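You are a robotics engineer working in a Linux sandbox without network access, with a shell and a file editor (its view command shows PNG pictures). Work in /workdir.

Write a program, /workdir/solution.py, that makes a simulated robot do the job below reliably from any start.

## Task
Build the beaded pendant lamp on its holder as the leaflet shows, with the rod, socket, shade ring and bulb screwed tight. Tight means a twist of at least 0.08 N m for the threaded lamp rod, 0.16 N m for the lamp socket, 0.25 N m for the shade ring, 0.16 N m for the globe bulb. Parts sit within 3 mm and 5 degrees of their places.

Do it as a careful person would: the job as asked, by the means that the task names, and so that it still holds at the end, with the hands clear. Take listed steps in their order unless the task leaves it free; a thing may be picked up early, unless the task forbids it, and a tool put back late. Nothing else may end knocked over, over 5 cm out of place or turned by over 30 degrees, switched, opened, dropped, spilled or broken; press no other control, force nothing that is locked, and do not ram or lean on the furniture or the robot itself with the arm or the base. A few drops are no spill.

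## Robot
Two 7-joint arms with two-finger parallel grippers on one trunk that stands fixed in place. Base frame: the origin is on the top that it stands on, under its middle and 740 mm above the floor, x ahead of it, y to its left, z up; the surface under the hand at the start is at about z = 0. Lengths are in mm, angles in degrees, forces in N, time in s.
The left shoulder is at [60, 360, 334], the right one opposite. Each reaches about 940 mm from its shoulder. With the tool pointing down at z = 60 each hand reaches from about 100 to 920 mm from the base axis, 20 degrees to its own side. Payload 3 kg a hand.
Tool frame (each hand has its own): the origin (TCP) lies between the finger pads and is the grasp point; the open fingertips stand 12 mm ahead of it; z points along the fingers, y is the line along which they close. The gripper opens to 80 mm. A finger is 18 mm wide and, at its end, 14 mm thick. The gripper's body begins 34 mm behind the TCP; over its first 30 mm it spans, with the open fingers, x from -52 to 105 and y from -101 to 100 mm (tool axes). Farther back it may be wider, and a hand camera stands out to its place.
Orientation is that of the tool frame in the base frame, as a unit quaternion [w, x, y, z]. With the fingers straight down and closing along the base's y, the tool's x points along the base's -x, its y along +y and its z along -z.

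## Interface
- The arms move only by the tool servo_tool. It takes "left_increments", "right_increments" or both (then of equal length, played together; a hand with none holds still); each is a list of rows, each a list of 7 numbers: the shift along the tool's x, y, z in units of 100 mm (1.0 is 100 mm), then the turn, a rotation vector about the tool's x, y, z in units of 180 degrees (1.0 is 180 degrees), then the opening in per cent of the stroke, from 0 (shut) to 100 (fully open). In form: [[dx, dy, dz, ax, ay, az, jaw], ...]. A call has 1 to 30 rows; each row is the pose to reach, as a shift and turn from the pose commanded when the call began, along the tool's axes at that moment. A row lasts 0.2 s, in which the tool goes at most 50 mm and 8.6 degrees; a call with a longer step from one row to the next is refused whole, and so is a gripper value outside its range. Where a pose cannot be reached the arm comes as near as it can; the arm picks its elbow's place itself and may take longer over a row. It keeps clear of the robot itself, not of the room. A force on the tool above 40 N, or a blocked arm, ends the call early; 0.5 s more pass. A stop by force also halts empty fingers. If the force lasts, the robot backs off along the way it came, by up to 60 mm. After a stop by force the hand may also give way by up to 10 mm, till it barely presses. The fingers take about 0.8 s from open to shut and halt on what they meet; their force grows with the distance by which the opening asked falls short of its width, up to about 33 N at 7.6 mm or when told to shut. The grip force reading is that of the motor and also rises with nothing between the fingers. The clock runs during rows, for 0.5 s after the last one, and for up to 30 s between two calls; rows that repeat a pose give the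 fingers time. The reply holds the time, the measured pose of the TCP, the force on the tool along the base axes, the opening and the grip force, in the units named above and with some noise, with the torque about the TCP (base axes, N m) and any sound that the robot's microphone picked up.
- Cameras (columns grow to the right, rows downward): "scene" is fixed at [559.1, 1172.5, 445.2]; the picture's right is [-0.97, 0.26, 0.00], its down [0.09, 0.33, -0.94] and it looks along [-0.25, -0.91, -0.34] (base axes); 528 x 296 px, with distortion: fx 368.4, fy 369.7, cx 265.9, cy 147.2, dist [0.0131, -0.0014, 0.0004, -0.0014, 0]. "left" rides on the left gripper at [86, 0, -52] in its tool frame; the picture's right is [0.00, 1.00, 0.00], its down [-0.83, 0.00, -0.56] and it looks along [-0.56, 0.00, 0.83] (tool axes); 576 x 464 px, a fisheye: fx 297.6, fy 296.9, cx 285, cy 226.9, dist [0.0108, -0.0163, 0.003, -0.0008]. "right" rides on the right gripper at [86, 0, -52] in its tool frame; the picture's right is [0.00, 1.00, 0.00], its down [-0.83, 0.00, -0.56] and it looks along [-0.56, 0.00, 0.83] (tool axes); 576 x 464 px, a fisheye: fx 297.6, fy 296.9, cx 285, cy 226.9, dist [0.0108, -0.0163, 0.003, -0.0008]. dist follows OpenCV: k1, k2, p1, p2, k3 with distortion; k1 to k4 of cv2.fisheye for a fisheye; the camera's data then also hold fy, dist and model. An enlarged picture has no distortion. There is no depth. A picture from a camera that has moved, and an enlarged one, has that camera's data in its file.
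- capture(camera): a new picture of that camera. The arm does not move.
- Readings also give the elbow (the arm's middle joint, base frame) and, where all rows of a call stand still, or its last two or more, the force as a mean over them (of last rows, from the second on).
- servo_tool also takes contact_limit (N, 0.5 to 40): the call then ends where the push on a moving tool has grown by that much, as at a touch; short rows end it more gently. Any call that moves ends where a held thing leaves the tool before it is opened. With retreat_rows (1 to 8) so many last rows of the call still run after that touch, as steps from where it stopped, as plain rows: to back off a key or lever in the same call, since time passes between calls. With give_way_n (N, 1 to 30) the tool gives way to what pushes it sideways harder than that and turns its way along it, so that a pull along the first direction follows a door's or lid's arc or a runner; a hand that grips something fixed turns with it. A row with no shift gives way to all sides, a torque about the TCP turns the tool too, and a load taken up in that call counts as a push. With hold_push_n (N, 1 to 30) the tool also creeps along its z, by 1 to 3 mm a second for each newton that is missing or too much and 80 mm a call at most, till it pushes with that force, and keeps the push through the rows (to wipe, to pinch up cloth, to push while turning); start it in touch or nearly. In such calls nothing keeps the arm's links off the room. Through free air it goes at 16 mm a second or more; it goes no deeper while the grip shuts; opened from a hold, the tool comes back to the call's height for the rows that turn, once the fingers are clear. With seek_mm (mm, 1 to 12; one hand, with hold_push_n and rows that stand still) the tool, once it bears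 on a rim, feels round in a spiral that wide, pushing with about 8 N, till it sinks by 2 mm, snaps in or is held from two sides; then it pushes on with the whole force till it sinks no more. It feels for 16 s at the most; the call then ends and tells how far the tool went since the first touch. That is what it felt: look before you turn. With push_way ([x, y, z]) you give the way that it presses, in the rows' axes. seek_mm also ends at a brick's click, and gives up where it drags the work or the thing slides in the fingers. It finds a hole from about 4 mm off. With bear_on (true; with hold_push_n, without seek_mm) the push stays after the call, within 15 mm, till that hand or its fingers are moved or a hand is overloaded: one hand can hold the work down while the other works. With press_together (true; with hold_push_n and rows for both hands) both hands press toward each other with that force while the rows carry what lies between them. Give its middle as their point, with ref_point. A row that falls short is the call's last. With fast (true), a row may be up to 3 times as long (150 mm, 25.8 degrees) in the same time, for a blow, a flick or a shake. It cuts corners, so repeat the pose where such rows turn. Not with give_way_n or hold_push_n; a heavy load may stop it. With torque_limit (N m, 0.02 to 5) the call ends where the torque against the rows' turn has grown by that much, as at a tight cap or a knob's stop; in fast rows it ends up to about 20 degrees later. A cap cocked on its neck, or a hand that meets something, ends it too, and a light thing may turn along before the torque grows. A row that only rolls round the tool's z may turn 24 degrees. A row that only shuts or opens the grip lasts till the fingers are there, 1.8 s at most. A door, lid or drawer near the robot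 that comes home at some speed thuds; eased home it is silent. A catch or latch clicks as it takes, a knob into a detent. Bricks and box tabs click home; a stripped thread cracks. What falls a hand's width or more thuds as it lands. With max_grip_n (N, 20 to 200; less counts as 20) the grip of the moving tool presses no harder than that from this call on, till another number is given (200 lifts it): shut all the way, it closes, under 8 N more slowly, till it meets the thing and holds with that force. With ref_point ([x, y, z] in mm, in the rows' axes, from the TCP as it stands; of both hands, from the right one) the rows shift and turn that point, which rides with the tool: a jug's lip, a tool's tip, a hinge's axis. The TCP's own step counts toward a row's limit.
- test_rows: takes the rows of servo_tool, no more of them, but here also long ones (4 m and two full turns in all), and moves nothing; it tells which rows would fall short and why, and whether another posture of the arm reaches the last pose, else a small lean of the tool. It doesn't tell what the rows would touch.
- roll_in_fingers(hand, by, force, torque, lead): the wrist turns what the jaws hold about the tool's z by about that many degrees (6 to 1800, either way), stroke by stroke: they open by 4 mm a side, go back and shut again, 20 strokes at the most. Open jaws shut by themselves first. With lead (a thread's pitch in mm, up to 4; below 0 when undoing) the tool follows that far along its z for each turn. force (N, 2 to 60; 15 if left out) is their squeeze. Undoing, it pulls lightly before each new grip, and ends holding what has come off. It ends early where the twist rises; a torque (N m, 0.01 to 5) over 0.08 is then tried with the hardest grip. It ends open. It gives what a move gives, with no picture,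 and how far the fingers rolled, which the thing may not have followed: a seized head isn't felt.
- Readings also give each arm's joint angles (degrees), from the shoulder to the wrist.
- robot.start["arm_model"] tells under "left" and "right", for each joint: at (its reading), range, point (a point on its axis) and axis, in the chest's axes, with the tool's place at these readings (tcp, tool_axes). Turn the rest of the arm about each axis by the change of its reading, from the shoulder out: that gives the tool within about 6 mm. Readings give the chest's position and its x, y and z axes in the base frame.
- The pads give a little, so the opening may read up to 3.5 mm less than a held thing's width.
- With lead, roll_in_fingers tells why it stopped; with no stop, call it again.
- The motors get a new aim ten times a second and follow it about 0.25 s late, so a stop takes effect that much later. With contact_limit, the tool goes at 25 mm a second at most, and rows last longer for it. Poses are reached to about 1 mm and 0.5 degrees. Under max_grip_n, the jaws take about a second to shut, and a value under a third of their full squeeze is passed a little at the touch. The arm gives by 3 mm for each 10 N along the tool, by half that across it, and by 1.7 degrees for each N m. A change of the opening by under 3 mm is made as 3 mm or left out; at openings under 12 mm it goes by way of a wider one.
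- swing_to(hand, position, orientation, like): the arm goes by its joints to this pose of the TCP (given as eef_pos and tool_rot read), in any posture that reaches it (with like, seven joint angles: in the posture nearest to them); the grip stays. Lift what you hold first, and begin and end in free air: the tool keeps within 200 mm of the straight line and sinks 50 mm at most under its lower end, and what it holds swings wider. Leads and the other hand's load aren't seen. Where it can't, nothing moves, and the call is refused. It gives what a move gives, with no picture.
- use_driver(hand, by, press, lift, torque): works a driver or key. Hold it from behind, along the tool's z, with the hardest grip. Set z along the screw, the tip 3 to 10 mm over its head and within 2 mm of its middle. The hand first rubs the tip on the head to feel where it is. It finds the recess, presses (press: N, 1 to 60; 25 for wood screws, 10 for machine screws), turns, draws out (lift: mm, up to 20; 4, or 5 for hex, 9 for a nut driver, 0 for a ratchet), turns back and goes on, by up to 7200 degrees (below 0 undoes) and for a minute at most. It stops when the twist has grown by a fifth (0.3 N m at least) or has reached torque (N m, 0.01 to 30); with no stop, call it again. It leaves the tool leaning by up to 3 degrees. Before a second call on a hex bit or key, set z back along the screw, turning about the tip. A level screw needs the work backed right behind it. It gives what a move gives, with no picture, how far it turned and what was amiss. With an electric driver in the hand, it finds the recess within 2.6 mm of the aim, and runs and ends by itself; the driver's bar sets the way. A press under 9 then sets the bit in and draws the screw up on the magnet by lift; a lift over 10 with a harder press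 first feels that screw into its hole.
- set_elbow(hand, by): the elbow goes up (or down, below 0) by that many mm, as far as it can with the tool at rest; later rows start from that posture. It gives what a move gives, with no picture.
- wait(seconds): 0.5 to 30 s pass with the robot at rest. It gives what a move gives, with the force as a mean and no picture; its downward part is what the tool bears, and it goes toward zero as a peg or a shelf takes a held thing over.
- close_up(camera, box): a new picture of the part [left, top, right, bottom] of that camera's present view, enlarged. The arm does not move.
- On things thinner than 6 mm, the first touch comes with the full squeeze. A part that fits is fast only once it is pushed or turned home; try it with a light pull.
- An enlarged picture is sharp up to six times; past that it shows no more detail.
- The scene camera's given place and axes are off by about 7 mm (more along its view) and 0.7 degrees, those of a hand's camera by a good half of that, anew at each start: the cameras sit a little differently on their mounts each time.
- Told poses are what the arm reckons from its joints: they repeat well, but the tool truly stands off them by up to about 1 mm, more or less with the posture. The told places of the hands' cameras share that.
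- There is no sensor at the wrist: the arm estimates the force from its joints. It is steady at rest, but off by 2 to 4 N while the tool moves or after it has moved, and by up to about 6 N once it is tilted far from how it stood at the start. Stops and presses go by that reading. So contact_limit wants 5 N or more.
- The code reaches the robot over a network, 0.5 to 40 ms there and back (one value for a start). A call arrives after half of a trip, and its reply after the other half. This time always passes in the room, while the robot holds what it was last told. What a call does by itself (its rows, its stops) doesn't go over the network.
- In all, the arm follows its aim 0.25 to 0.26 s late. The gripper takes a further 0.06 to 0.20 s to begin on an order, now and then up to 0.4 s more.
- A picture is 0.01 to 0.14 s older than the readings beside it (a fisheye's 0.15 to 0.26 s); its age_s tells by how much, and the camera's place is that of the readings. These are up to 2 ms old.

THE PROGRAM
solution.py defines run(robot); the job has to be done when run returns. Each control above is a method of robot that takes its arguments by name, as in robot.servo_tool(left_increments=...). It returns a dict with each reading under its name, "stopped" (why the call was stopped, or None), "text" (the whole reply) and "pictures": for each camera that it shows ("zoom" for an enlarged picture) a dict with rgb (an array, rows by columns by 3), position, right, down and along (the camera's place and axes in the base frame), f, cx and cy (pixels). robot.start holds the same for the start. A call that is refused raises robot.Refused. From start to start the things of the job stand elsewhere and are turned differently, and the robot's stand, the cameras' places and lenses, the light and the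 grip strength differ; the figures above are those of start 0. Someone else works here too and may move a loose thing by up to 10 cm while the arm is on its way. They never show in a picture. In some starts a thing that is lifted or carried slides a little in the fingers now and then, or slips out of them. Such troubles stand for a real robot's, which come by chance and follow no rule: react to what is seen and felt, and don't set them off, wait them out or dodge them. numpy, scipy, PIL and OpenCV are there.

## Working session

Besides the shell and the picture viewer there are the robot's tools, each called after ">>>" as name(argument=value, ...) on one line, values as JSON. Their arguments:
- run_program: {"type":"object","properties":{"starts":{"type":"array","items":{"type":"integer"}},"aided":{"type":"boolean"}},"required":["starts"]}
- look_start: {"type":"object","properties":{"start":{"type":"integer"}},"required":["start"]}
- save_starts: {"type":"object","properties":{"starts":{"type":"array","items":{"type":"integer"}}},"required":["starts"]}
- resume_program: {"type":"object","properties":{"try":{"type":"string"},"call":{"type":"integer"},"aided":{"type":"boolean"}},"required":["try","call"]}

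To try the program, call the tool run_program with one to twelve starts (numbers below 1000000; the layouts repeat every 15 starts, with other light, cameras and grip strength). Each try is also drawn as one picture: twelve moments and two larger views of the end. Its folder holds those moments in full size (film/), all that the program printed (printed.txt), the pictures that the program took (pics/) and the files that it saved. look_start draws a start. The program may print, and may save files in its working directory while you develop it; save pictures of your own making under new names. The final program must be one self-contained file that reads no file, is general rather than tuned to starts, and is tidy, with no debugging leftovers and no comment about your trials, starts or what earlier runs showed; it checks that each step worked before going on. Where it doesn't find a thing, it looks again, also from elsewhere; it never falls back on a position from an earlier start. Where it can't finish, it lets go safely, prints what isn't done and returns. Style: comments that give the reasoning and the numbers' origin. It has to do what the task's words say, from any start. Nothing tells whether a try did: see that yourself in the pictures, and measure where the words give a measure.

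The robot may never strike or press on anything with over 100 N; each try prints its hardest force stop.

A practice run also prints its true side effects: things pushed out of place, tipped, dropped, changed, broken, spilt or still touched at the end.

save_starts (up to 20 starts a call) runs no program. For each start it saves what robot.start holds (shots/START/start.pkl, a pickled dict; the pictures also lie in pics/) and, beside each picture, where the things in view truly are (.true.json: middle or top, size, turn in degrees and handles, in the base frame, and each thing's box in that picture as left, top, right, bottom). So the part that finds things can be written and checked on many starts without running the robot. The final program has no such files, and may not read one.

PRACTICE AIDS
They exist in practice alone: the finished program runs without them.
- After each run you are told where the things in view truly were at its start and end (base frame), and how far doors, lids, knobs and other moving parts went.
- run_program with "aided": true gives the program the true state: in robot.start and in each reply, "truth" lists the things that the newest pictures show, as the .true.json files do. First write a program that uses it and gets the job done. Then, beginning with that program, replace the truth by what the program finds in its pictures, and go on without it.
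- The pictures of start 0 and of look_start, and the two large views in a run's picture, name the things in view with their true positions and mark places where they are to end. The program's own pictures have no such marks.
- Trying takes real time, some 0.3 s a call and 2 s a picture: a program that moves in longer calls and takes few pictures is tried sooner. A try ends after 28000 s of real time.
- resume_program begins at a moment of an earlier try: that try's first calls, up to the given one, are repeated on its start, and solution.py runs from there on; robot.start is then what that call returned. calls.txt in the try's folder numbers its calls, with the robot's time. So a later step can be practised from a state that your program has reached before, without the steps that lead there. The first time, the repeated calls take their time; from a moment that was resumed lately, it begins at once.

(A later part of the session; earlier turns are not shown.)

```bash
cd /workdir && cat mk.sh && wc -l src/*.py && cat dev/lg.sh
```

```text
#!/bin/sh
cat src/*.py dev/dbg.py "$@" > solution.py
   77 src/10_geometry.py
  271 src/20_arm.py
  198 src/30_hand.py
  166 src/35_parts.py
  204 src/40_view.py
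   43 src/45_holder.py
   81 src/46_fixtures.py
  239 src/50_scene.py
  407 src/60_job.py
 1686 total
#!/bin/sh
# condensed log: lg.sh RUNDIR [from-pattern]
awk -v pat="${2:-PLAN}" '$0~pat{f=1} f' $1/log.txt | awk '{ if ($3=="refused") {n++} else { if(n) printf("(%d refused) ",n); n=0; print } }' | sed 's/array//g; s/  */ /g' | cut -c1-${W:-210}
```

```bash
cd /workdir && cat src/10_geometry.py src/20_arm.py
```

```text
from collections import Counter, namedtuple

import cv2
import numpy as np
from scipy import ndimage
from scipy.spatial.transform import Rotation

UP = np.array([0.0, 0.0, 1.0])
DOWN = np.diag([-1.0, 1.0, -1.0])   # tool axes with the fingers down, closing along y


class Trouble(Exception):
    """A step did not work out; the message says what was seen or felt."""


# ---------------------------------------------------------------- geometry

def unit(v):
    return v / (np.linalg.norm(v, axis=-1, keepdims=True) + 1e-12)


def turn(axis, degrees):
    """Rotation matrix (or a stack of them) about a unit axis."""
    return Rotation.from_rotvec(np.multiply.outer(degrees, axis), degrees=True).as_matrix()


def turn_vector(matrix):
    return Rotation.from_matrix(matrix).as_rotvec(degrees=True)


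def turn_onto(a, b):
    """The least rotation that takes the unit vector a to b."""
    return turn(unit(np.cross(a, b)), angle_between(a, b))


def angle_between(a, b):
    return np.degrees(np.arctan2(np.linalg.norm(np.cross(a, b), axis=-1), np.sum(a * b, -1)))


def pointing_down(yaw, pitch=0.0):
    """Tool axes with a level closing line; a positive pitch raises the camera's side."""
    return turn(UP, yaw) @ DOWN @ turn([0, 1, 0], pitch)


def at_height(point, z):
    return np.array([point[0], point[1], z], float)


def apart(a, b):
    """Distance seen from above."""
    return np.hypot(a[0] - b[0], a[1] - b[1])


Pose = namedtuple("Pose", "foot axis")      # of a turned part: the middle of its lower end, and its axis


class Ball:
    """A ball (x, y, z, radius) to keep clear of."""

    def __init__(self, ball):
        self.centre, self.radius = ball[:3], ball[3]

    def distance(self, points):
        return np.linalg.norm(points - self.centre, axis=-1) - self.radius


class Box:
    """A box to keep clear of; the columns of axes are its edges' directions."""

    def __init__(self, middle, axes, size):
        self.middle, self.axes, self.half = np.array(middle, float), axes, np.array(size) / 2

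    def distance(self, points):
        out = np.abs((points - self.middle) @ self.axes) - self.half
        return np.linalg.norm(np.maximum(out, 0), axis=-1) + np.minimum(out.max(-1), 0)


# ---------------------------------------------------------------- arm model and planning

# The trunk as balls (x, y, z, radius), as the pictures show it: a round foot on the base axis,
# a plate across it that ends in a flange behind, and a pole that leans back, whose upper end
# is given a wide berth.
TRUNK = np.array([[0, 0, 25, 56], [0, 0, 70, 46], [-84, 0, 106, 21]]
                 + [[x, y, 94, 14] for x in range(-96, 70, 18) for y in (-15, 15)]
                 + [[-84 + 24 * np.cos(a), 24 * np.sin(a), 102, 9] for a in np.radians(np.arange(0, 360, 30))]
                 + [[-15 - 0.19 * h, 0, 120 + h, 30] for h in range(0, 800, 40)]
                 + [[-180, 0, z, 110] for z in (1000, 1130)], float)

# How far the controller keeps a hand from its own arm's foot, and the arms apart (by test_rows).
OWN_KEEP_OUT, KEEP_OUT = 34.0, 24.0
NO_BALLS = np.zeros((0, 4))


class Linkage:
    """Kinematics of one arm from robot.start["arm_model"], and its shape as balls."""

    def __init__(self, start, side):
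        model = start["arm_model"][side]
        axes, origin = np.array(start["chest axes"], float).T, np.array(start["chest position"])
        self.at = np.array(model["at"], float)
        self.low, self.high = np.array(model["range"], float).T
        self.point = np.array(model["point"]) @ axes.T + origin
        self.axis = unit(np.array(model["axis"]) @ axes.T)
        self.tcp = axes @ model["tcp"] + origin
        self.tool = Rotation.from_matrix(axes @ np.array(model["tool_axes"]).T).as_matrix()
        self.cross = np.array([np.cross(np.eye(3), a) for a in self.axis])
        self.link, self.centre, self.radius = map(np.array, zip(*self._shape()))
        # Links that can meet: hand and wrist with the lower links, the forearm's far
        # half with foot and shoulder, and the hand's body with the forearm.
        a, b = np.meshgrid(self.link, self.link, indexing="ij")
        from_wrist = np.linalg.norm(self.centre - self.point[5], axis=1)
        body = ((self.centre - self.tcp) @ self.tool[:, 2] > -100)[:, None]
        self.pairs = np.nonzero((a >= 6) & (b <= 2) | (a == 7) & (b == 5) & body
                                | (a == 5) & (b <= 1) & (from_wrist < 180)[:, None])

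    def _shape(self):
        """(link, centre, radius) of balls that fill the links' outlines in the pictures."""
        shoulder, upper, elbow, wrist = self.point[[1, 2, 3, 5]]
        foot = at_height(shoulder, 0)
        u = unit(upper - shoulder)
        f = self.axis[4] * np.sign(self.axis[4] @ (wrist - elbow))
        mirror = np.sign(self.axis[0, 2])       # the left arm is the right one's mirror image
        a2, a4, a6 = mirror * self.axis[[1, 3, 5]]

        def tool(x, y, z):
            return self.tcp + self.tool @ [x, y, z]

        return [
            (0, foot + [0, 0, 95], 66), (0, foot + [-70, 0, 70], 75), (0, foot + [10, 0, 25], 68),
            (0, foot + [-80, 50, 15], 55), (0, foot + [-80, -50, 15], 55), (0, shoulder - 170 * UP, 58),
            (1, shoulder - 75 * a2, 56), (1, shoulder - 30 * a2, 60),
            (1, shoulder - 60 * a2 - 60 * UP, 56), (1, shoulder - 120 * UP - 15 * a2, 60),
            (2, shoulder + 30 * a2, 60), (2, shoulder + 75 * a2, 56), (2, shoulder + 170 * u, 58),
            (2, shoulder + 60 * a2 + 60 * u, 56), (2, shoulder + 120 * u + 15 * a2, 60),
            (3, upper - 100 * u, 60), (3, (upper + elbow) / 2 - 45 * u + 30 * a4, 56),
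            (3, elbow + 60 * a4, 54), (3, elbow + 20 * a4, 56),
            (4, elbow - 20 * a4, 56), (4, elbow - 60 * a4, 54), (4, wrist - 289 * f, 57),
            (4, (wrist + elbow) / 2 - 147 * f - 30 * a4, 56),
            (5, wrist - 230 * f, 57), (5, wrist - 180 * f + 45 * a6, 45),
            (5, wrist - 135 * f + 80 * a6, 32), (5, wrist - 95 * f + 90 * a6, 34),
            (5, wrist - 50 * f + 92 * a6, 38), (5, wrist + 82 * a6, 48), (5, wrist + 35 * a6, 52),
            (6, wrist, 52), (6, (wrist + tool(0, 0, -207)) / 2, 54), (6, tool(0, 0, -243), 48),
            (6, tool(0, 0, -207), 50), (6, tool(0, 0, -170), 48),
            (7, tool(0, 0, -128), 47), (7, tool(0, -58, -124), 30), (7, tool(0, 58, -124), 30),
            (7, tool(86, 0, -55), 23), (7, tool(97, 0, -46), 9), (7, tool(62, 0, -85), 15),
            *[(7, tool(-42, y, z), 18) for y in (-10, 10) for z in (-47, -70)],
            *[(7, tool(0, y, -86), 32) for y in (-72, -36, 0, 36, 72)],
            *[(7, tool(0, y, -58), 25) for y in (-80, -48, -16, 16, 48, 80)]]

    def frames(self, q):
        """Rotation and shift of the eight links, for each row of joint angles."""
        angle = np.radians(q - self.at)[..., None, None]
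        rot, shift = np.empty((len(q), 8, 3, 3)), np.zeros((len(q), 8, 3))
        rot[:, 0] = np.eye(3)
        for j, k in enumerate(self.cross):
            joint = np.eye(3) + np.sin(angle[:, j]) * k + (1 - np.cos(angle[:, j])) * (k @ k)
            rot[:, j + 1] = rot[:, j] @ joint
            shift[:, j + 1] = shift[:, j] + (rot[:, j] - rot[:, j + 1]) @ self.point[j]
        return rot, shift

    def pose(self, q):
        rot, shift = self.frames(np.atleast_2d(q))
        return rot[:, 7] @ self.tcp + shift[:, 7], rot[:, 7] @ self.tool

    def balls(self, q, extra=NO_BALLS):
        """Centres and radii of the arm's balls, then of extra ones given in tool axes."""
        link = np.r_[self.link, np.full(len(extra), 7)]
        centre = np.r_[self.centre, self.tcp + extra[:, :3] @ self.tool.T]
        rot, shift = self.frames(np.atleast_2d(q))
        centres = np.einsum("nmab,mb->nma", rot[:, link], centre) + shift[:, link]
        return centres, np.r_[self.radius, extra[:, 3]]

    def solve(self, q, place, axes, steps=40):
        """Least joint motion from each row of q to the pose, which is also how servo_tool
        moves the arm. Gives the angles and whether they reach it."""
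        q = np.array(np.atleast_2d(q), float)
        for step in range(steps + 1):
            rot, shift = self.frames(q)
            tcp = rot[:, 7] @ self.tcp + shift[:, 7]
            twist = Rotation.from_matrix(axes @ (rot[:, 7] @ self.tool).transpose(0, 2, 1)).as_rotvec()
            error = np.c_[(place - tcp) / 300, twist]       # 300 mm weigh as much as a radian
            worst = np.abs(error).max(1)
            if step == steps or worst.max() < 1e-4:
                return q, worst < 2e-3
            axis = np.einsum("njab,jb->nja", rot[:, :7], self.axis)
            point = np.einsum("njab,jb->nja", rot[:, :7], self.point) + shift[:, :7]
            jac = np.concatenate([np.cross(axis, tcp[:, None] - point) / 300, axis], 2)
            square = jac.transpose(0, 2, 1) @ jac + 1e-3 * np.eye(6)
            change = np.degrees(jac @ np.linalg.solve(square, error[..., None]))[..., 0]
            change /= np.maximum(1, np.abs(change).max(1, keepdims=True) / 25)
            q = np.clip(q + change, self.low + 2, self.high - 2)

    def slack(self, q):
        """Degrees left to the nearest joint limit."""
        return np.minimum(q - self.low, self.high - q).min(-1)


def finger_balls(opening):
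    """The fingers in tool axes: 18 x 14 mm at the ends, splayed outward farther back."""
    half = opening / 2
    return np.array([[x, s * (half + out), z, r] for s in (-1, 1) for x, out, z, r in
                     ((-3.5, 7, 6.5, 8), (3.5, 7, 6.5, 8), (0, 7, -1, 10), (0, 12, -12, 11), (0, 24, -26, 12))], float)


def gaps(centres, radius, balls):
    """For each posture and each of its balls, the gap to the nearest of other balls."""
    squares = (centres ** 2).sum(2)[..., None] + (balls[:, :3] ** 2).sum(1)
    between = np.sqrt(np.maximum(squares - 2 * centres @ balls[:, :3].T, 0))
    return (between - balls[:, 3]).min(2) - radius


# A way to go straight from start to place. above and there are the joint angles at both;
# rolled are those to which the wrist may have to roll there.
Approach = namedtuple("Approach", "cost start place axes above there rolled")
ROLL = np.eye(7)[6]


class Space:
    """The room that one arm has among the things on the table, the trunk and the other arm.
    The work is what fingers and load may touch, though the rest of the arm may not."""

    def __init__(self, linkage, solids, other, opening, load, work=()):
        self.linkage, self.solids, self.other, self.work = linkage, solids, other, work
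        self.extra = np.r_[finger_balls(opening), load]

    def clearances(self, q):
        """For each row of joint angles, the mm left between the arm and itself, to the other
        arm, from its links to the things about, and from fingers and load to them."""
        arm = self.linkage
        centres, radius = arm.balls(q, self.extra)
        link = np.r_[arm.link, np.full(len(self.extra), 8)]         # 8: fingers and load
        shy = radius + np.where(link == 8, 10, OWN_KEEP_OUT)
        a, b = arm.pairs
        own = np.linalg.norm(centres[:, a] - centres[:, b], axis=2) - radius[b]
        own = (own - np.where((link[a] > 5) & (link[b] <= 1), shy[a], radius[a])).min(1)
        a, b = link == 8, link <= 2
        tips = np.linalg.norm(centres[:, a, None] - centres[:, None, b], axis=3)
        own = np.minimum(own, (tips - shy[a, None] - radius[b]).min((1, 2)))
        other = gaps(centres, np.minimum(shy, radius + KEEP_OUT), self.other)[:, link > 0].min(1)
        # The balls fit the links more loosely than the hand, so these are given some mm more.
        grown = (radius + np.select([link == 8, link == 7], [0, 2], 10))[link > 2]
        centres, link = centres[:, link > 2], link[link > 2]
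        things = gaps(centres, grown, TRUNK)
        for solid in self.solids:
            things = np.minimum(things, solid.distance(centres) - grown)
        tips = things[:, link == 8].min(1)
        for solid in self.work:
            things = np.minimum(things, solid.distance(centres) - grown)
        links = np.minimum(things, centres[..., 2] - grown + 3)[:, link < 8].min(1)
        return np.c_[own, other, links, tips]

    def gap(self, q):
        return self.clearances(q).min(1)

    def is_free(self, a, b, need):
        """Whether the straight way in joint space keeps the clearance need(q)."""
        q = np.linspace(a, b, int(np.abs(b - a).max() / 2.5) + 2)
        return all((self.gap(part) >= need(part)).all() for part in (q[::5], q))

    def route(self, start, goal, rng, margin=20.0):
        """Postures to pass on the way from start to goal, or None. Two trees of free
        postures grow from the ends till they meet; then the corners are cut."""
        ends = np.array([start, goal])
        spare = np.minimum(self.gap(ends) - 1, margin)
        floor = min(self.linkage.pose(ends)[0][:, 2].min() - 15, 100)

        def need(q):
            # Near an end the arm may be as close to things as it is there.
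            away = np.abs(q[:, None] - ends).max(2)
            wanted = np.minimum((spare + np.maximum(away - 8, 0) * 0.6).min(1), margin)
            return np.where(self.linkage.pose(q)[0][:, 2] < floor, np.inf, wanted)

        if self.is_free(start, goal, need):
            return [goal]
        trees = [[(start, None)], [(goal, None)]]
        for attempt in range(900):
            mine, theirs = trees[attempt % 2], trees[1 - attempt % 2]
            aim = start + rng.uniform() * (goal - start) + rng.normal(0, 20 + attempt / 8, 7)
            aim = np.clip(aim, self.linkage.low + 4, self.linkage.high - 4)
            near = min(mine, key=lambda node: np.linalg.norm(node[0] - aim))
            aim = near[0] + (aim - near[0]) * min(1, rng.uniform(10, 50) / np.abs(aim - near[0]).max())
            if not self.is_free(near[0], aim, need):
                continue
            mine.append((aim, near))
            across = min(theirs, key=lambda node: np.linalg.norm(node[0] - aim))
            if self.is_free(aim, across[0], need):
                halves = [[], []]
                for half, node in zip(halves, (across, mine[-1]) if attempt % 2 else (mine[-1], across)):
                    while node:
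                        half.append(node[0])
                        node = node[1]
                return self._shorten(halves[0][::-1] + halves[1], need)[1:]
        return None

    def _shorten(self, way, need):
        short, i = [way[0]], 0
        while i < len(way) - 1:
            i = next(j for j in range(len(way) - 1, i, -1) if j == i + 1 or self.is_free(way[i], way[j], need))
            short.append(way[i])
        for share in (0.6, 0.4, 0.25):
            for i in range(1, len(short) - 1):
                pulled = short[i] + share * ((short[i - 1] + short[i + 1]) / 2 - short[i])
                if self.is_free(short[i - 1], pulled, need) and self.is_free(pulled, short[i + 1], need):
                    short[i] = pulled
        return short

    def approaches(self, places, axes, rise, now, rng, sweep=0.0, tries=1200):
        """Ways to come straight to one of the given poses, best first: from rise mm above, or from
        its own offset. With sweep the wrist must also be free to roll that many degrees either way."""
        arm = self.linkage
        if not len(axes):
            return []
        offsets = rise if np.ndim(rise) else np.tile(rise * UP, (len(axes), 1))
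        index = rng.integers(len(axes), size=tries)
        seeds = rng.uniform(arm.low, arm.high, (tries, 7))
        seeds[::3] = np.clip(now + rng.normal(0, 1, seeds[::3].shape) * [15, 10, 15, 10, 15, 10, 70],
                             arm.low, arm.high)

        def cost(q, clear, slack):
            """Room and distance from the joints' ends count most; then a short way there and
            a forearm that is not twisted, from which the other places are easy to reach."""
            travel = np.abs(q - now) @ [1, 1, 1, 1, 0.8, 0.8, 0.35]
            room = (120 / (np.maximum(clear, 0) + 4)).sum(1) + 150 / (np.maximum(slack, 0) + 2)
            return np.where((clear.min(1) > 0) & (slack >= 2), room + travel / 25 + (q[:, 4] / 50) ** 2, np.inf)

        for kept in (60, 200):      # the second round searches near the best of the first
            there, ok = arm.solve(seeds, places[index], axes[index], 25)
            if not ok.any():
                return []
            there, index = there[ok], index[ok]
            clear, slack = self.clearances(there), arm.slack(there)
            order = np.lexsort((-np.minimum(clear.min(1), slack - 2), cost(there, clear, slack)))[:kept]
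            there, index, clear, slack = there[order], index[order], clear[order], slack[order]
            if kept == 60:
                seeds = np.repeat(there, 10, 0) + rng.normal(0, 10, (10 * len(there), 7))
                index = (np.repeat(index, 10) + rng.integers(-2, 3, len(seeds))) % len(axes)
        for roll in np.linspace(-sweep, sweep, 9) if sweep else ():
            rolled = there + roll * ROLL
            clear, slack = np.minimum(clear, self.clearances(rolled)), np.minimum(slack, arm.slack(rolled))
        above = there
        for share in np.linspace(0, 1, int(np.ceil(np.linalg.norm(offsets[0]) / 15)) + 1)[1:]:
            above, ok = arm.solve(above, (places + share * offsets)[index], axes[index], 8)
            clear = np.minimum(clear, self.clearances(above))
            slack = np.minimum(slack, np.where(ok, arm.slack(above), 0))
        costs = cost(above, clear, slack)
        return [Approach(costs[i], places[k] + offsets[k], places[k], axes[k], above[i], there[i],
                         there[i] + np.outer([-1, 1], ROLL) * (90 if sweep else 0))
                for i, k in zip(np.argsort(costs), index[np.argsort(costs)]) if np.isfinite(costs[i])]
```

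```bash
cd /workdir && cat src/30_hand.py src/35_parts.py
```

```text
# ---------------------------------------------------------------- moving one arm

TABLE = Box([0, 0, -500], np.eye(3), [4000, 4000, 1000])

# Rest postures: the upper arm near upright and the hand folded in or raised. The shoulder is
# twice as wide as it is deep, so it is also tried twisted against the forearm's heading.
RESTS = np.array([[heading - twist, lean, twist, elbow, 0, wrist, -45]
                  for heading in range(-105, 76, 15) for twist in (-90, -45, 0, 45, 90) if heading - twist > -160
                  for lean, elbow, wrist in ((-25, 130, 75), (-20, 95, 90), (-15, 70, 90), (15, 70, 90))
                  if heading - twist < 160], float)


class Hand:
    """One arm with its gripper. The readings are shared and always the newest."""

    def __init__(self, robot, readings, side, rng):
        self.robot, self.readings, self.side, self.rng = robot, readings, side, rng
        self.linkage = Linkage(robot.start, side)
        self.base = at_height(self.linkage.point[1], 0)
        self.other = None           # the other hand
        self.load = NO_BALLS        # what it carries, as balls in tool axes
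        self.opening = self.width
        self.mount = np.zeros(6)    # how its camera truly sits, see View
        self.top_colour = None      # how the bare top looks to it
        self.take_stock()

    def read(self, name):
        return np.array(self.readings[f"{self.side}_{name}"], float)

    @property
    def place(self):
        return self.read("eef_pos")

    @property
    def axes(self):
        return Rotation.from_quat(np.roll(self.read("tool_rot"), -1)).as_matrix()

    @property
    def joints(self):
        return self.read("joint angles")

    @property
    def width(self):
        return float(self.read("gripper_width"))

    def take_stock(self):
        """Rows count from the commanded pose; where that is unknown, the measured one stands in."""
        self.aim, self.aim_axes = self.place, self.axes

    def order(self, control, **arguments):
        """Use a control; gives the reason why it stopped early, or an empty text."""
        reply = getattr(self.robot, control)(**arguments)
        self.readings.update(reply)
        stopped = reply["stopped"] or ""
        if "left the tool" in stopped:
            self.take_stock()
            raise Trouble("it slipped out of the fingers")
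        return stopped

    def rows(self, place, axes, step, twist):
        shift = self.aim_axes.T @ (place - self.aim)
        roll = turn_vector(self.aim_axes.T @ axes)
        count = int(np.ceil(max(1, np.linalg.norm(shift) / step, np.linalg.norm(roll) / twist)))
        return [[*(shift * share / 100).tolist(), *(roll * share / 180).tolist(), min(self.opening / 0.8, 100.0)]
                for share in np.arange(1, count + 1) / count]

    def move(self, place=None, axes=None, opening=None, step=20.0, twist=8.0, dwell=0, **options):
        """Straight to a pose, in rows of so many mm and degrees; gives why it stopped early."""
        place = self.aim if place is None else np.array(place, float)
        axes = self.aim_axes if axes is None else axes
        if opening is not None:
            self.opening = float(min(opening, 80))
        rows = self.rows(place, axes, max(step, np.linalg.norm(place - self.aim) / 24), twist)
        stopped = self.order("servo_tool", **{f"{self.side}_increments": rows + rows[-1:] * dwell}, **options)
        if stopped or "hold_push_n" in options or np.linalg.norm(self.place - place) > 5:
            self.take_stock()
        else:
            self.aim, self.aim_axes = place, axes
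        return stopped

    def settle(self, place, axes):
        """Go to a pose in free air and take out what the arm lags behind its aim; whether it is there."""
        for _ in range(3):
            self.move(place, axes)
            if np.linalg.norm(self.place - place) < 0.6 and np.abs(turn_vector(self.axes.T @ axes)).max() < 0.4:
                return True
            self.take_stock()
        return np.linalg.norm(self.place - place) < 2

    def reaches(self, place, axes=None):
        """Whether the controller would let the tool go straight to that pose."""
        rows = self.rows(place, self.aim_axes if axes is None else axes, 10, 8)
        return "every row is in reach" in self.robot.test_rows(**{f"{self.side}_increments": rows})["text"]

    def swing(self, posture):
        """To a nearby posture by the joints; whether the controller took it."""
        place, axes = (value[0] for value in self.linkage.pose(posture))
        try:
            stopped = self.order("swing_to", hand=self.side, position=place.tolist(), like=posture.tolist(),
                                 orientation=np.roll(Rotation.from_matrix(axes).as_quat(), 1).tolist())
        except self.robot.Refused:
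            return False
        self.aim, self.aim_axes = place, axes
        if stopped:
            self.take_stock()
            raise Trouble(f"the {self.side} arm was stopped on its way ({stopped})")
        return True

    def balls(self):
        centres, radius = self.linkage.balls(self.joints, np.r_[finger_balls(self.opening), self.load])
        return np.c_[centres[0], radius]

    def stem(self):
        """The part of the arm that cannot make way for the other one."""
        foot = self.linkage.link == 0
        return np.r_[np.c_[self.linkage.centre[foot], self.linkage.radius[foot]],
                     [[*at_height(self.base, z), 62] for z in range(170, 360, 40)]]

    def space(self, solids):
        return Space(self.linkage, solids, self.other.balls(), self.opening, self.load)

    def approaches(self, places, axes, rise, solids, work=(), opening=None, load=NO_BALLS, sweep=0.0):
        """Ways down onto one of these poses, given that the other arm makes room."""
        space = Space(self.linkage, solids, self.other.stem(), self.opening if opening is None else opening, load, work)
        return space.approaches(places, axes, rise, self.joints, self.rng, sweep)

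    def come_to(self, approaches, solids):
        """Go to the start of the best approach that works out, and give that approach, or None."""
        for way in approaches[:60:6]:
            self.other.make_room([self.joints, way.above, way.there, *way.rolled], solids)
            if self.space([]).clearances(np.array([way.above, way.there]))[:, 1].min() < -5:
                continue
            if self.travel(way.above, solids) and self.settle(way.start, way.axes) and self.reaches(way.place):
                return way
        return None

    def travel(self, posture, solids):
        """Round the solids to a posture, in legs short enough that swing_to keeps to the plan;
        whether it got there."""
        space = self.space(solids + [TABLE])
        for leg in (60, 30, 30, 30, 15, 15, 15, 15):
            start, way = self.joints, space.route(self.joints, posture, self.rng)
            if not way or all(self._follow(corner, leg) for corner in way):
                return bool(way)
            if leg < 30 and np.abs(self.joints - start).max() < 1:
                break
        return False

    def _follow(self, corner, leg):
        start = self.joints
        count = int((np.abs(corner - start) * [1, 1, 1, 1, 1, 1, 0.5]).max() / leg) + 1
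        for posture in np.linspace(start, corner, count + 1)[1:]:
            if not (self.swing(posture) or self.swing((self.joints + posture) / 2) and self.swing(posture)):
                # swing_to shuns tightly folded postures; plain rows take the arm out of them.
                step = (posture - self.joints) * min(1, 15 / np.abs(posture - self.joints).max())
                self.move(*(value[0] for value in self.linkage.pose(self.joints + step)), contact_limit=15)
                return False
        return True

    def make_room(self, postures, solids):
        """Rest where the other arm, in and between those postures, has the most room."""
        centres, radius = self.other.linkage.balls(
            np.concatenate([np.linspace(a, b, 5) for a, b in zip(postures, postures[1:])]))
        moving = self.other.linkage.link > 0
        busy = np.c_[centres[:, moving].reshape(-1, 3), np.tile(radius[moving], len(centres))]
        space = Space(self.linkage, [], busy, self.opening, self.load)
        if space.clearances(self.joints[None])[0, 1] > 35:
            return
        rests = RESTS[(self.space(solids).gap(RESTS) > 25) & (self.linkage.pose(RESTS)[0][:, 2] > 380)]
        rests = np.r_[[self.joints], rests]
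        score = np.minimum(space.clearances(rests)[:, 1], 70) - np.abs(rests - self.joints)[:, :4].sum(1) / 25
        score[0] += 4       # a small gain is not worth a move
        for best in np.argsort(-score)[:3]:
            if best == 0 or self.travel(rests[best], solids):
                return

    def _view(self, picture):
        return View(picture, self.mount, np.r_[TRUNK, self.balls(), self.other.balls()])

    def look(self):
        self.order("wait", seconds=0.5)     # a picture is up to 0.26 s older than its pose
        return self._view(self.robot.capture(camera=self.side)["pictures"][self.side])

    def enlarge(self, view, point, size):
        """A close-up of what lies within size mm of a point, if that shows more than the view."""
        half = max(40, size * view.scale(point))        # past that a close-up gets no sharper
        if half > 150:
            return view
        middle = np.clip(view.project(point), half, view.size - half)
        box = np.r_[middle - half, middle + half].astype(int).tolist()
        return self._view(self.robot.close_up(camera=self.side, box=box)["pictures"]["zoom"])

    def look_at(self, shape, pose, reach):
        """A close-up that holds the shape, if that is within reach mm of the pose."""
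        size = np.hypot(shape.radius, shape.height / 2) + reach + 4
        return self.enlarge(self.look(), shape.middle(pose), size)


# ---------------------------------------------------------------- the parts

class Lathe:
    """A turned shape, given by its half section: (radius, height) corners, anticlockwise."""

    ANGLES = np.linspace(0, 2 * np.pi, 73)
    CELL = 0.25

    def __init__(self, section):
        self.corners = corners = np.array(section, float)
        self.radius, self.height = corners.max(0)
        sides = np.roll(corners, -1, 0) - corners
        normals = unit(sides[:, ::-1] * [1, -1])
        before = np.roll(normals, 1, 0)
        sharp = np.sum(normals * before, 1) < 0.94          # bends of over 20 degrees show as rims
        self.rims = corners[sharp & (corners[:, 0] > 0)]
        first = np.where(sharp[:, None], normals, unit(normals + before))
        last = np.where(np.roll(sharp, -1)[:, None], normals, np.roll(first, -1, 0))
        counts = np.clip(np.linalg.norm(sides, axis=1) / 1.5, 2, 60).astype(int)
        self.skin = np.concatenate([np.linspace([*c, *a], [*(c + s), *b], n)       # r, z and their normal
                                    for c, s, a, b, n in zip(corners, sides, first, last, counts)])
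        filled = np.zeros(np.int32(corners.max(0)[::-1] / self.CELL) + 9, np.uint8)
        cv2.fillPoly(filled, [np.int32(corners / self.CELL + [0, 4])], 1)
        self.filled = cv2.erode(filled, np.ones((3, 3))) > 0

    def middle(self, pose):
        return pose.foot + pose.axis * self.height / 2

    def outline(self, pose, eye):
        """Points on the rims and the silhouette that are seen from eye, and the edges' directions."""
        foot, axis = pose
        ahead = unit(np.cross(np.cross(axis, eye - foot + 1e-6), axis))
        frame = np.c_[ahead, np.cross(axis, ahead), axis]
        out = np.c_[np.cos(self.ANGLES), np.sin(self.ANGLES), 0 * self.ANGLES] @ frame.T

        def spun(rz):
            return rz[:, 0, None, None] * out + rz[:, 1, None, None] * axis

        points, along = [foot + spun(self.rims).reshape(-1, 3)], [np.tile(np.cross(axis, out), (len(self.rims), 1))]
        probes = points[:]
        skin = np.dstack([foot + spun(self.skin[:, :2]), spun(self.skin[:, 2:])])
        facing = np.sum((eye - skin[..., :3]) * skin[..., 3:], 2)
        for a, b in ((np.s_[:-1], np.s_[1:]), (np.s_[:, :-1], np.s_[:, 1:])):
            flips = (facing[a] * facing[b] < 0) & (np.abs(skin[a] - skin[b])[..., :3].max(2) > 1e-3)
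            share = (facing[a][flips] / (facing[a] - facing[b])[flips])[:, None]
            edge, normal = np.hsplit(skin[a][flips] * (1 - share) + skin[b][flips] * share, 2)
            points.append(edge)
            along.append(unit(np.cross(normal, eye - edge)))
            probes.append(edge + 0.5 * normal)      # clear of the facets that the view grazes
        seen = ~self.hides(pose, np.concatenate(probes), eye, np.geomspace(0.8, 2.5 * self.radius, 60))
        return np.concatenate(points)[seen], np.concatenate(along)[seen]

    def hides(self, pose, points, eye, steps):
        """For each point, whether the way from it to the eye is in the body at one of the steps (mm)."""
        way = (points - pose.foot)[:, None] + unit(eye - points)[:, None] * steps[:, None]
        z = way @ pose.axis
        r = np.sqrt(np.maximum((way ** 2).sum(2) - z ** 2, 0))
        r = np.minimum(r / self.CELL, self.filled.shape[1] - 1)
        z = np.clip(z / self.CELL + 4, 0, self.filled.shape[0] - 1)
        return self.filled[z.astype(int), r.astype(int)].any(1)


class Among:
    """A shape as it looks among other things, which hide some of its outline."""

    def __init__(self, shape, things):
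        self.shape, self.things, self.height = shape, things, shape.height

    def outline(self, pose, eye):
        points, along = self.shape.outline(pose, eye)
        seen = np.ones(len(points), bool)
        for thing in self.things:
            seen &= ~thing.part.hides(thing.pose, points, eye, np.arange(2, 200, 1.5))
        return (points[seen], along[seen]) if seen.sum() > 20 else (points, along)


def bead(radius, height):
    """An ellipsoid (radius over the ribs) with flat ends and a chamfered bore."""
    end = np.arccos(11 / radius)
    belly = [(radius * np.cos(a), height / 2 * (1 + np.sin(a) / np.sin(end))) for a in np.linspace(-end, end, 13)]
    return [(5.7, 1), (6.7, 0), *belly, (6.7, height), (5.7, height - 1)]


class Nut:
    """The lower end of the rod, with its hexagon nut turned by yaw degrees."""

    SHAFT = Lathe([(0, 18), (5, 18), (5, 46), (0, 46)])
    SHAFT.rims = SHAFT.rims[:0]
    height = 30.0

    def __init__(self, yaw):
        self.corners = 8.5 * turn(UP, yaw + np.arange(0, 361, 60.0))[..., 0]

    def outline(self, pose, eye):
        tilt = turn_onto(UP, pose.axis)
        ahead = unit(at_height((eye - pose.foot) @ tilt, 0))
        points, along = [], []
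        for a, b in zip(self.corners, self.corners[1:]):
            for z in (13, 18) if (a + b) @ ahead > 5 else (18,):
                edge = np.linspace(a, b, 12)[1:-1]
                edge = edge[(edge @ ahead > 0) | (np.abs(edge @ np.cross(UP, ahead)) > 5.8)]     # not behind the rod
                points.append((edge + z * UP) @ tilt.T + pose.foot)
                along.append(np.tile(tilt @ unit(b - a), (len(edge), 1)))
        shaft = self.SHAFT.outline(pose, eye)
        return np.concatenate([*points, shaft[0]]), np.concatenate([*along, shaft[1]])


class Part(Lathe):
    """A kind of part. grip: where along its axis the pads take it; width: what the jaws read
    there; wall: distance of the gripped wall from its axis; stands: height of its foot where it is
    laid out; lies: the tilts at which it can rest when fallen; even: whether both ends are alike."""

    def __init__(self, name, section, grip, width, wall=0.0, stands=0.0, lies=(), even=False):
        super().__init__(section)
        self.name, self.grip, self.width, self.wall = name, grip, width, wall
        self.stands, self.lies, self.even = stands, lies, even

    def resting(self, place, axis, level):
        """The pose with its middle over that place and its lowest point at that level."""
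        lowest = (self.corners @ [-np.hypot(*axis[:2]), axis[2]]).min()
        return Pose(at_height(place - axis * self.height / 2, level - lowest), axis)

    def balls(self, pose):
        """Balls that wrap it."""
        size = max(min(self.radius, self.height / 2), 10)
        ring = (self.radius - size) * turn(UP, np.arange(0, 360, 30.0))[..., 0] if self.radius > size + 4 else [0 * UP]
        heights = np.linspace(min(size, self.height / 2), max(self.height - size, self.height / 2), int(self.height / size))
        centres = np.array([out + z * UP for out in ring for z in set(heights)])
        return np.c_[centres @ turn_onto(UP, pose.axis).T + pose.foot, np.full(len(centres), size * 1.25)]


# The sections were measured in calibrated close-ups; they are good to about 0.2 mm.
ROD = Part("rod", [(0, 0), (4, 0), (5, 1), (5, 13), (8, 13), (8, 18), (5, 18), (5, 193), (4, 194), (0, 194)],
           grip=181, width=9.6, stands=14, lies=[91])
CANOPY = Part("canopy", [(5.6, 27), (57, 8), (57, 0), (60, 0), (60, 11), (14, 28.5), (14, 38.9), (13, 40),
                         (6.6, 40), (5.6, 39)], grip=41.5, width=27, lies=[148])
COLLAR = Part("collar", [(5.6, 1), (6.6, 0), (10.5, 0), (12, 1.5), (12, 10.5), (10.5, 12), (6.6, 12), (5.6, 11)],
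              grip=6, width=23, lies=[90], even=True)
LARGE = Part("large bead", bead(25.8, 42), grip=22, width=50, lies=[40, 65, 90], even=True)
MEDIUM = Part("medium bead", bead(21.5, 35), grip=18.5, width=41, lies=[40, 65, 90], even=True)
SMALL = Part("small bead", bead(17, 28), grip=15, width=32.5, lies=[40, 65, 90], even=True)
CUP = Part("socket cup", [(5.6, 0), (22.5, 0), (23.5, 1), (23.5, 13.5), (23, 14), (21, 14), (20, 13), (20, 3.7),
                          (5.6, 3.7)], grip=7, width=46, lies=[90, 180])
SOCKET = Part("socket", [(5, 0), (18.8, 0), (18.8, 13), (23, 13), (23, 15), (18.8, 15), (18.8, 46.5), (17.3, 48),
                         (14.6, 48), (13.4, 46.8), (13.4, 26), (5, 26)], grip=40, width=37, lies=[97.5, 180])
SHADE = Part("shade", [(19.4, 0), (70, 0), (70, 40), (67, 40), (66.5, 3.5), (19.4, 3.5)],
             grip=31, width=2.5, wall=68.5, lies=[180])
RING = Part("shade ring", [(19.4, 0), (25.3, 0), (26, 1), (26, 12), (25.3, 13), (20.4, 13), (19.4, 11.8)],
            grip=6.5, width=51, lies=[90], even=True)
BULB = Part("bulb", [(0, 0), (9.5, 0), (12.3, 3), (12.3, 21), (14.7, 21),
                     *[(24 * np.cos(a), 52.5 + 24 * np.sin(a)) for a in np.radians(np.linspace(-42, 90, 12))]],
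            grip=53, width=46, stands=6, lies=[77])

BUSH = Lathe([(5.2, 21), (10, 21), (10, 33.8), (9.2, 34.8), (6.1, 34.9), (5.2, 33.7)])
TIP = Lathe([(0, 174), (5, 174), (5, 193), (4, 194), (0, 194)])         # the rod's upper end
TIP.rims = TIP.rims[1:]

# The leaflet's steps. seat: height of the part's foot on the lamp; lead: its thread's pitch;
# thread: how far it screws in; torque: what the wrist tightens it with, which is 1.6 to 1.9 times
# what the task asks, as the arm only estimates it.
Step = namedtuple("Step", "part seat lead thread torque", defaults=(0, 0, 0))
STEPS = [Step(ROD, 22, 1.0, 6, 0.14), Step(CANOPY, 18), Step(COLLAR, 58), Step(LARGE, 70), Step(COLLAR, 112),
         Step(MEDIUM, 124), Step(COLLAR, 159), Step(SMALL, 171), Step(CUP, 199), Step(SOCKET, 204, 1.0, 4, 0.3),
         Step(SHADE, 219), Step(RING, 222, 2.0, 6, 0.4), Step(BULB, 230, 3.6, 9, 0.3)]
```

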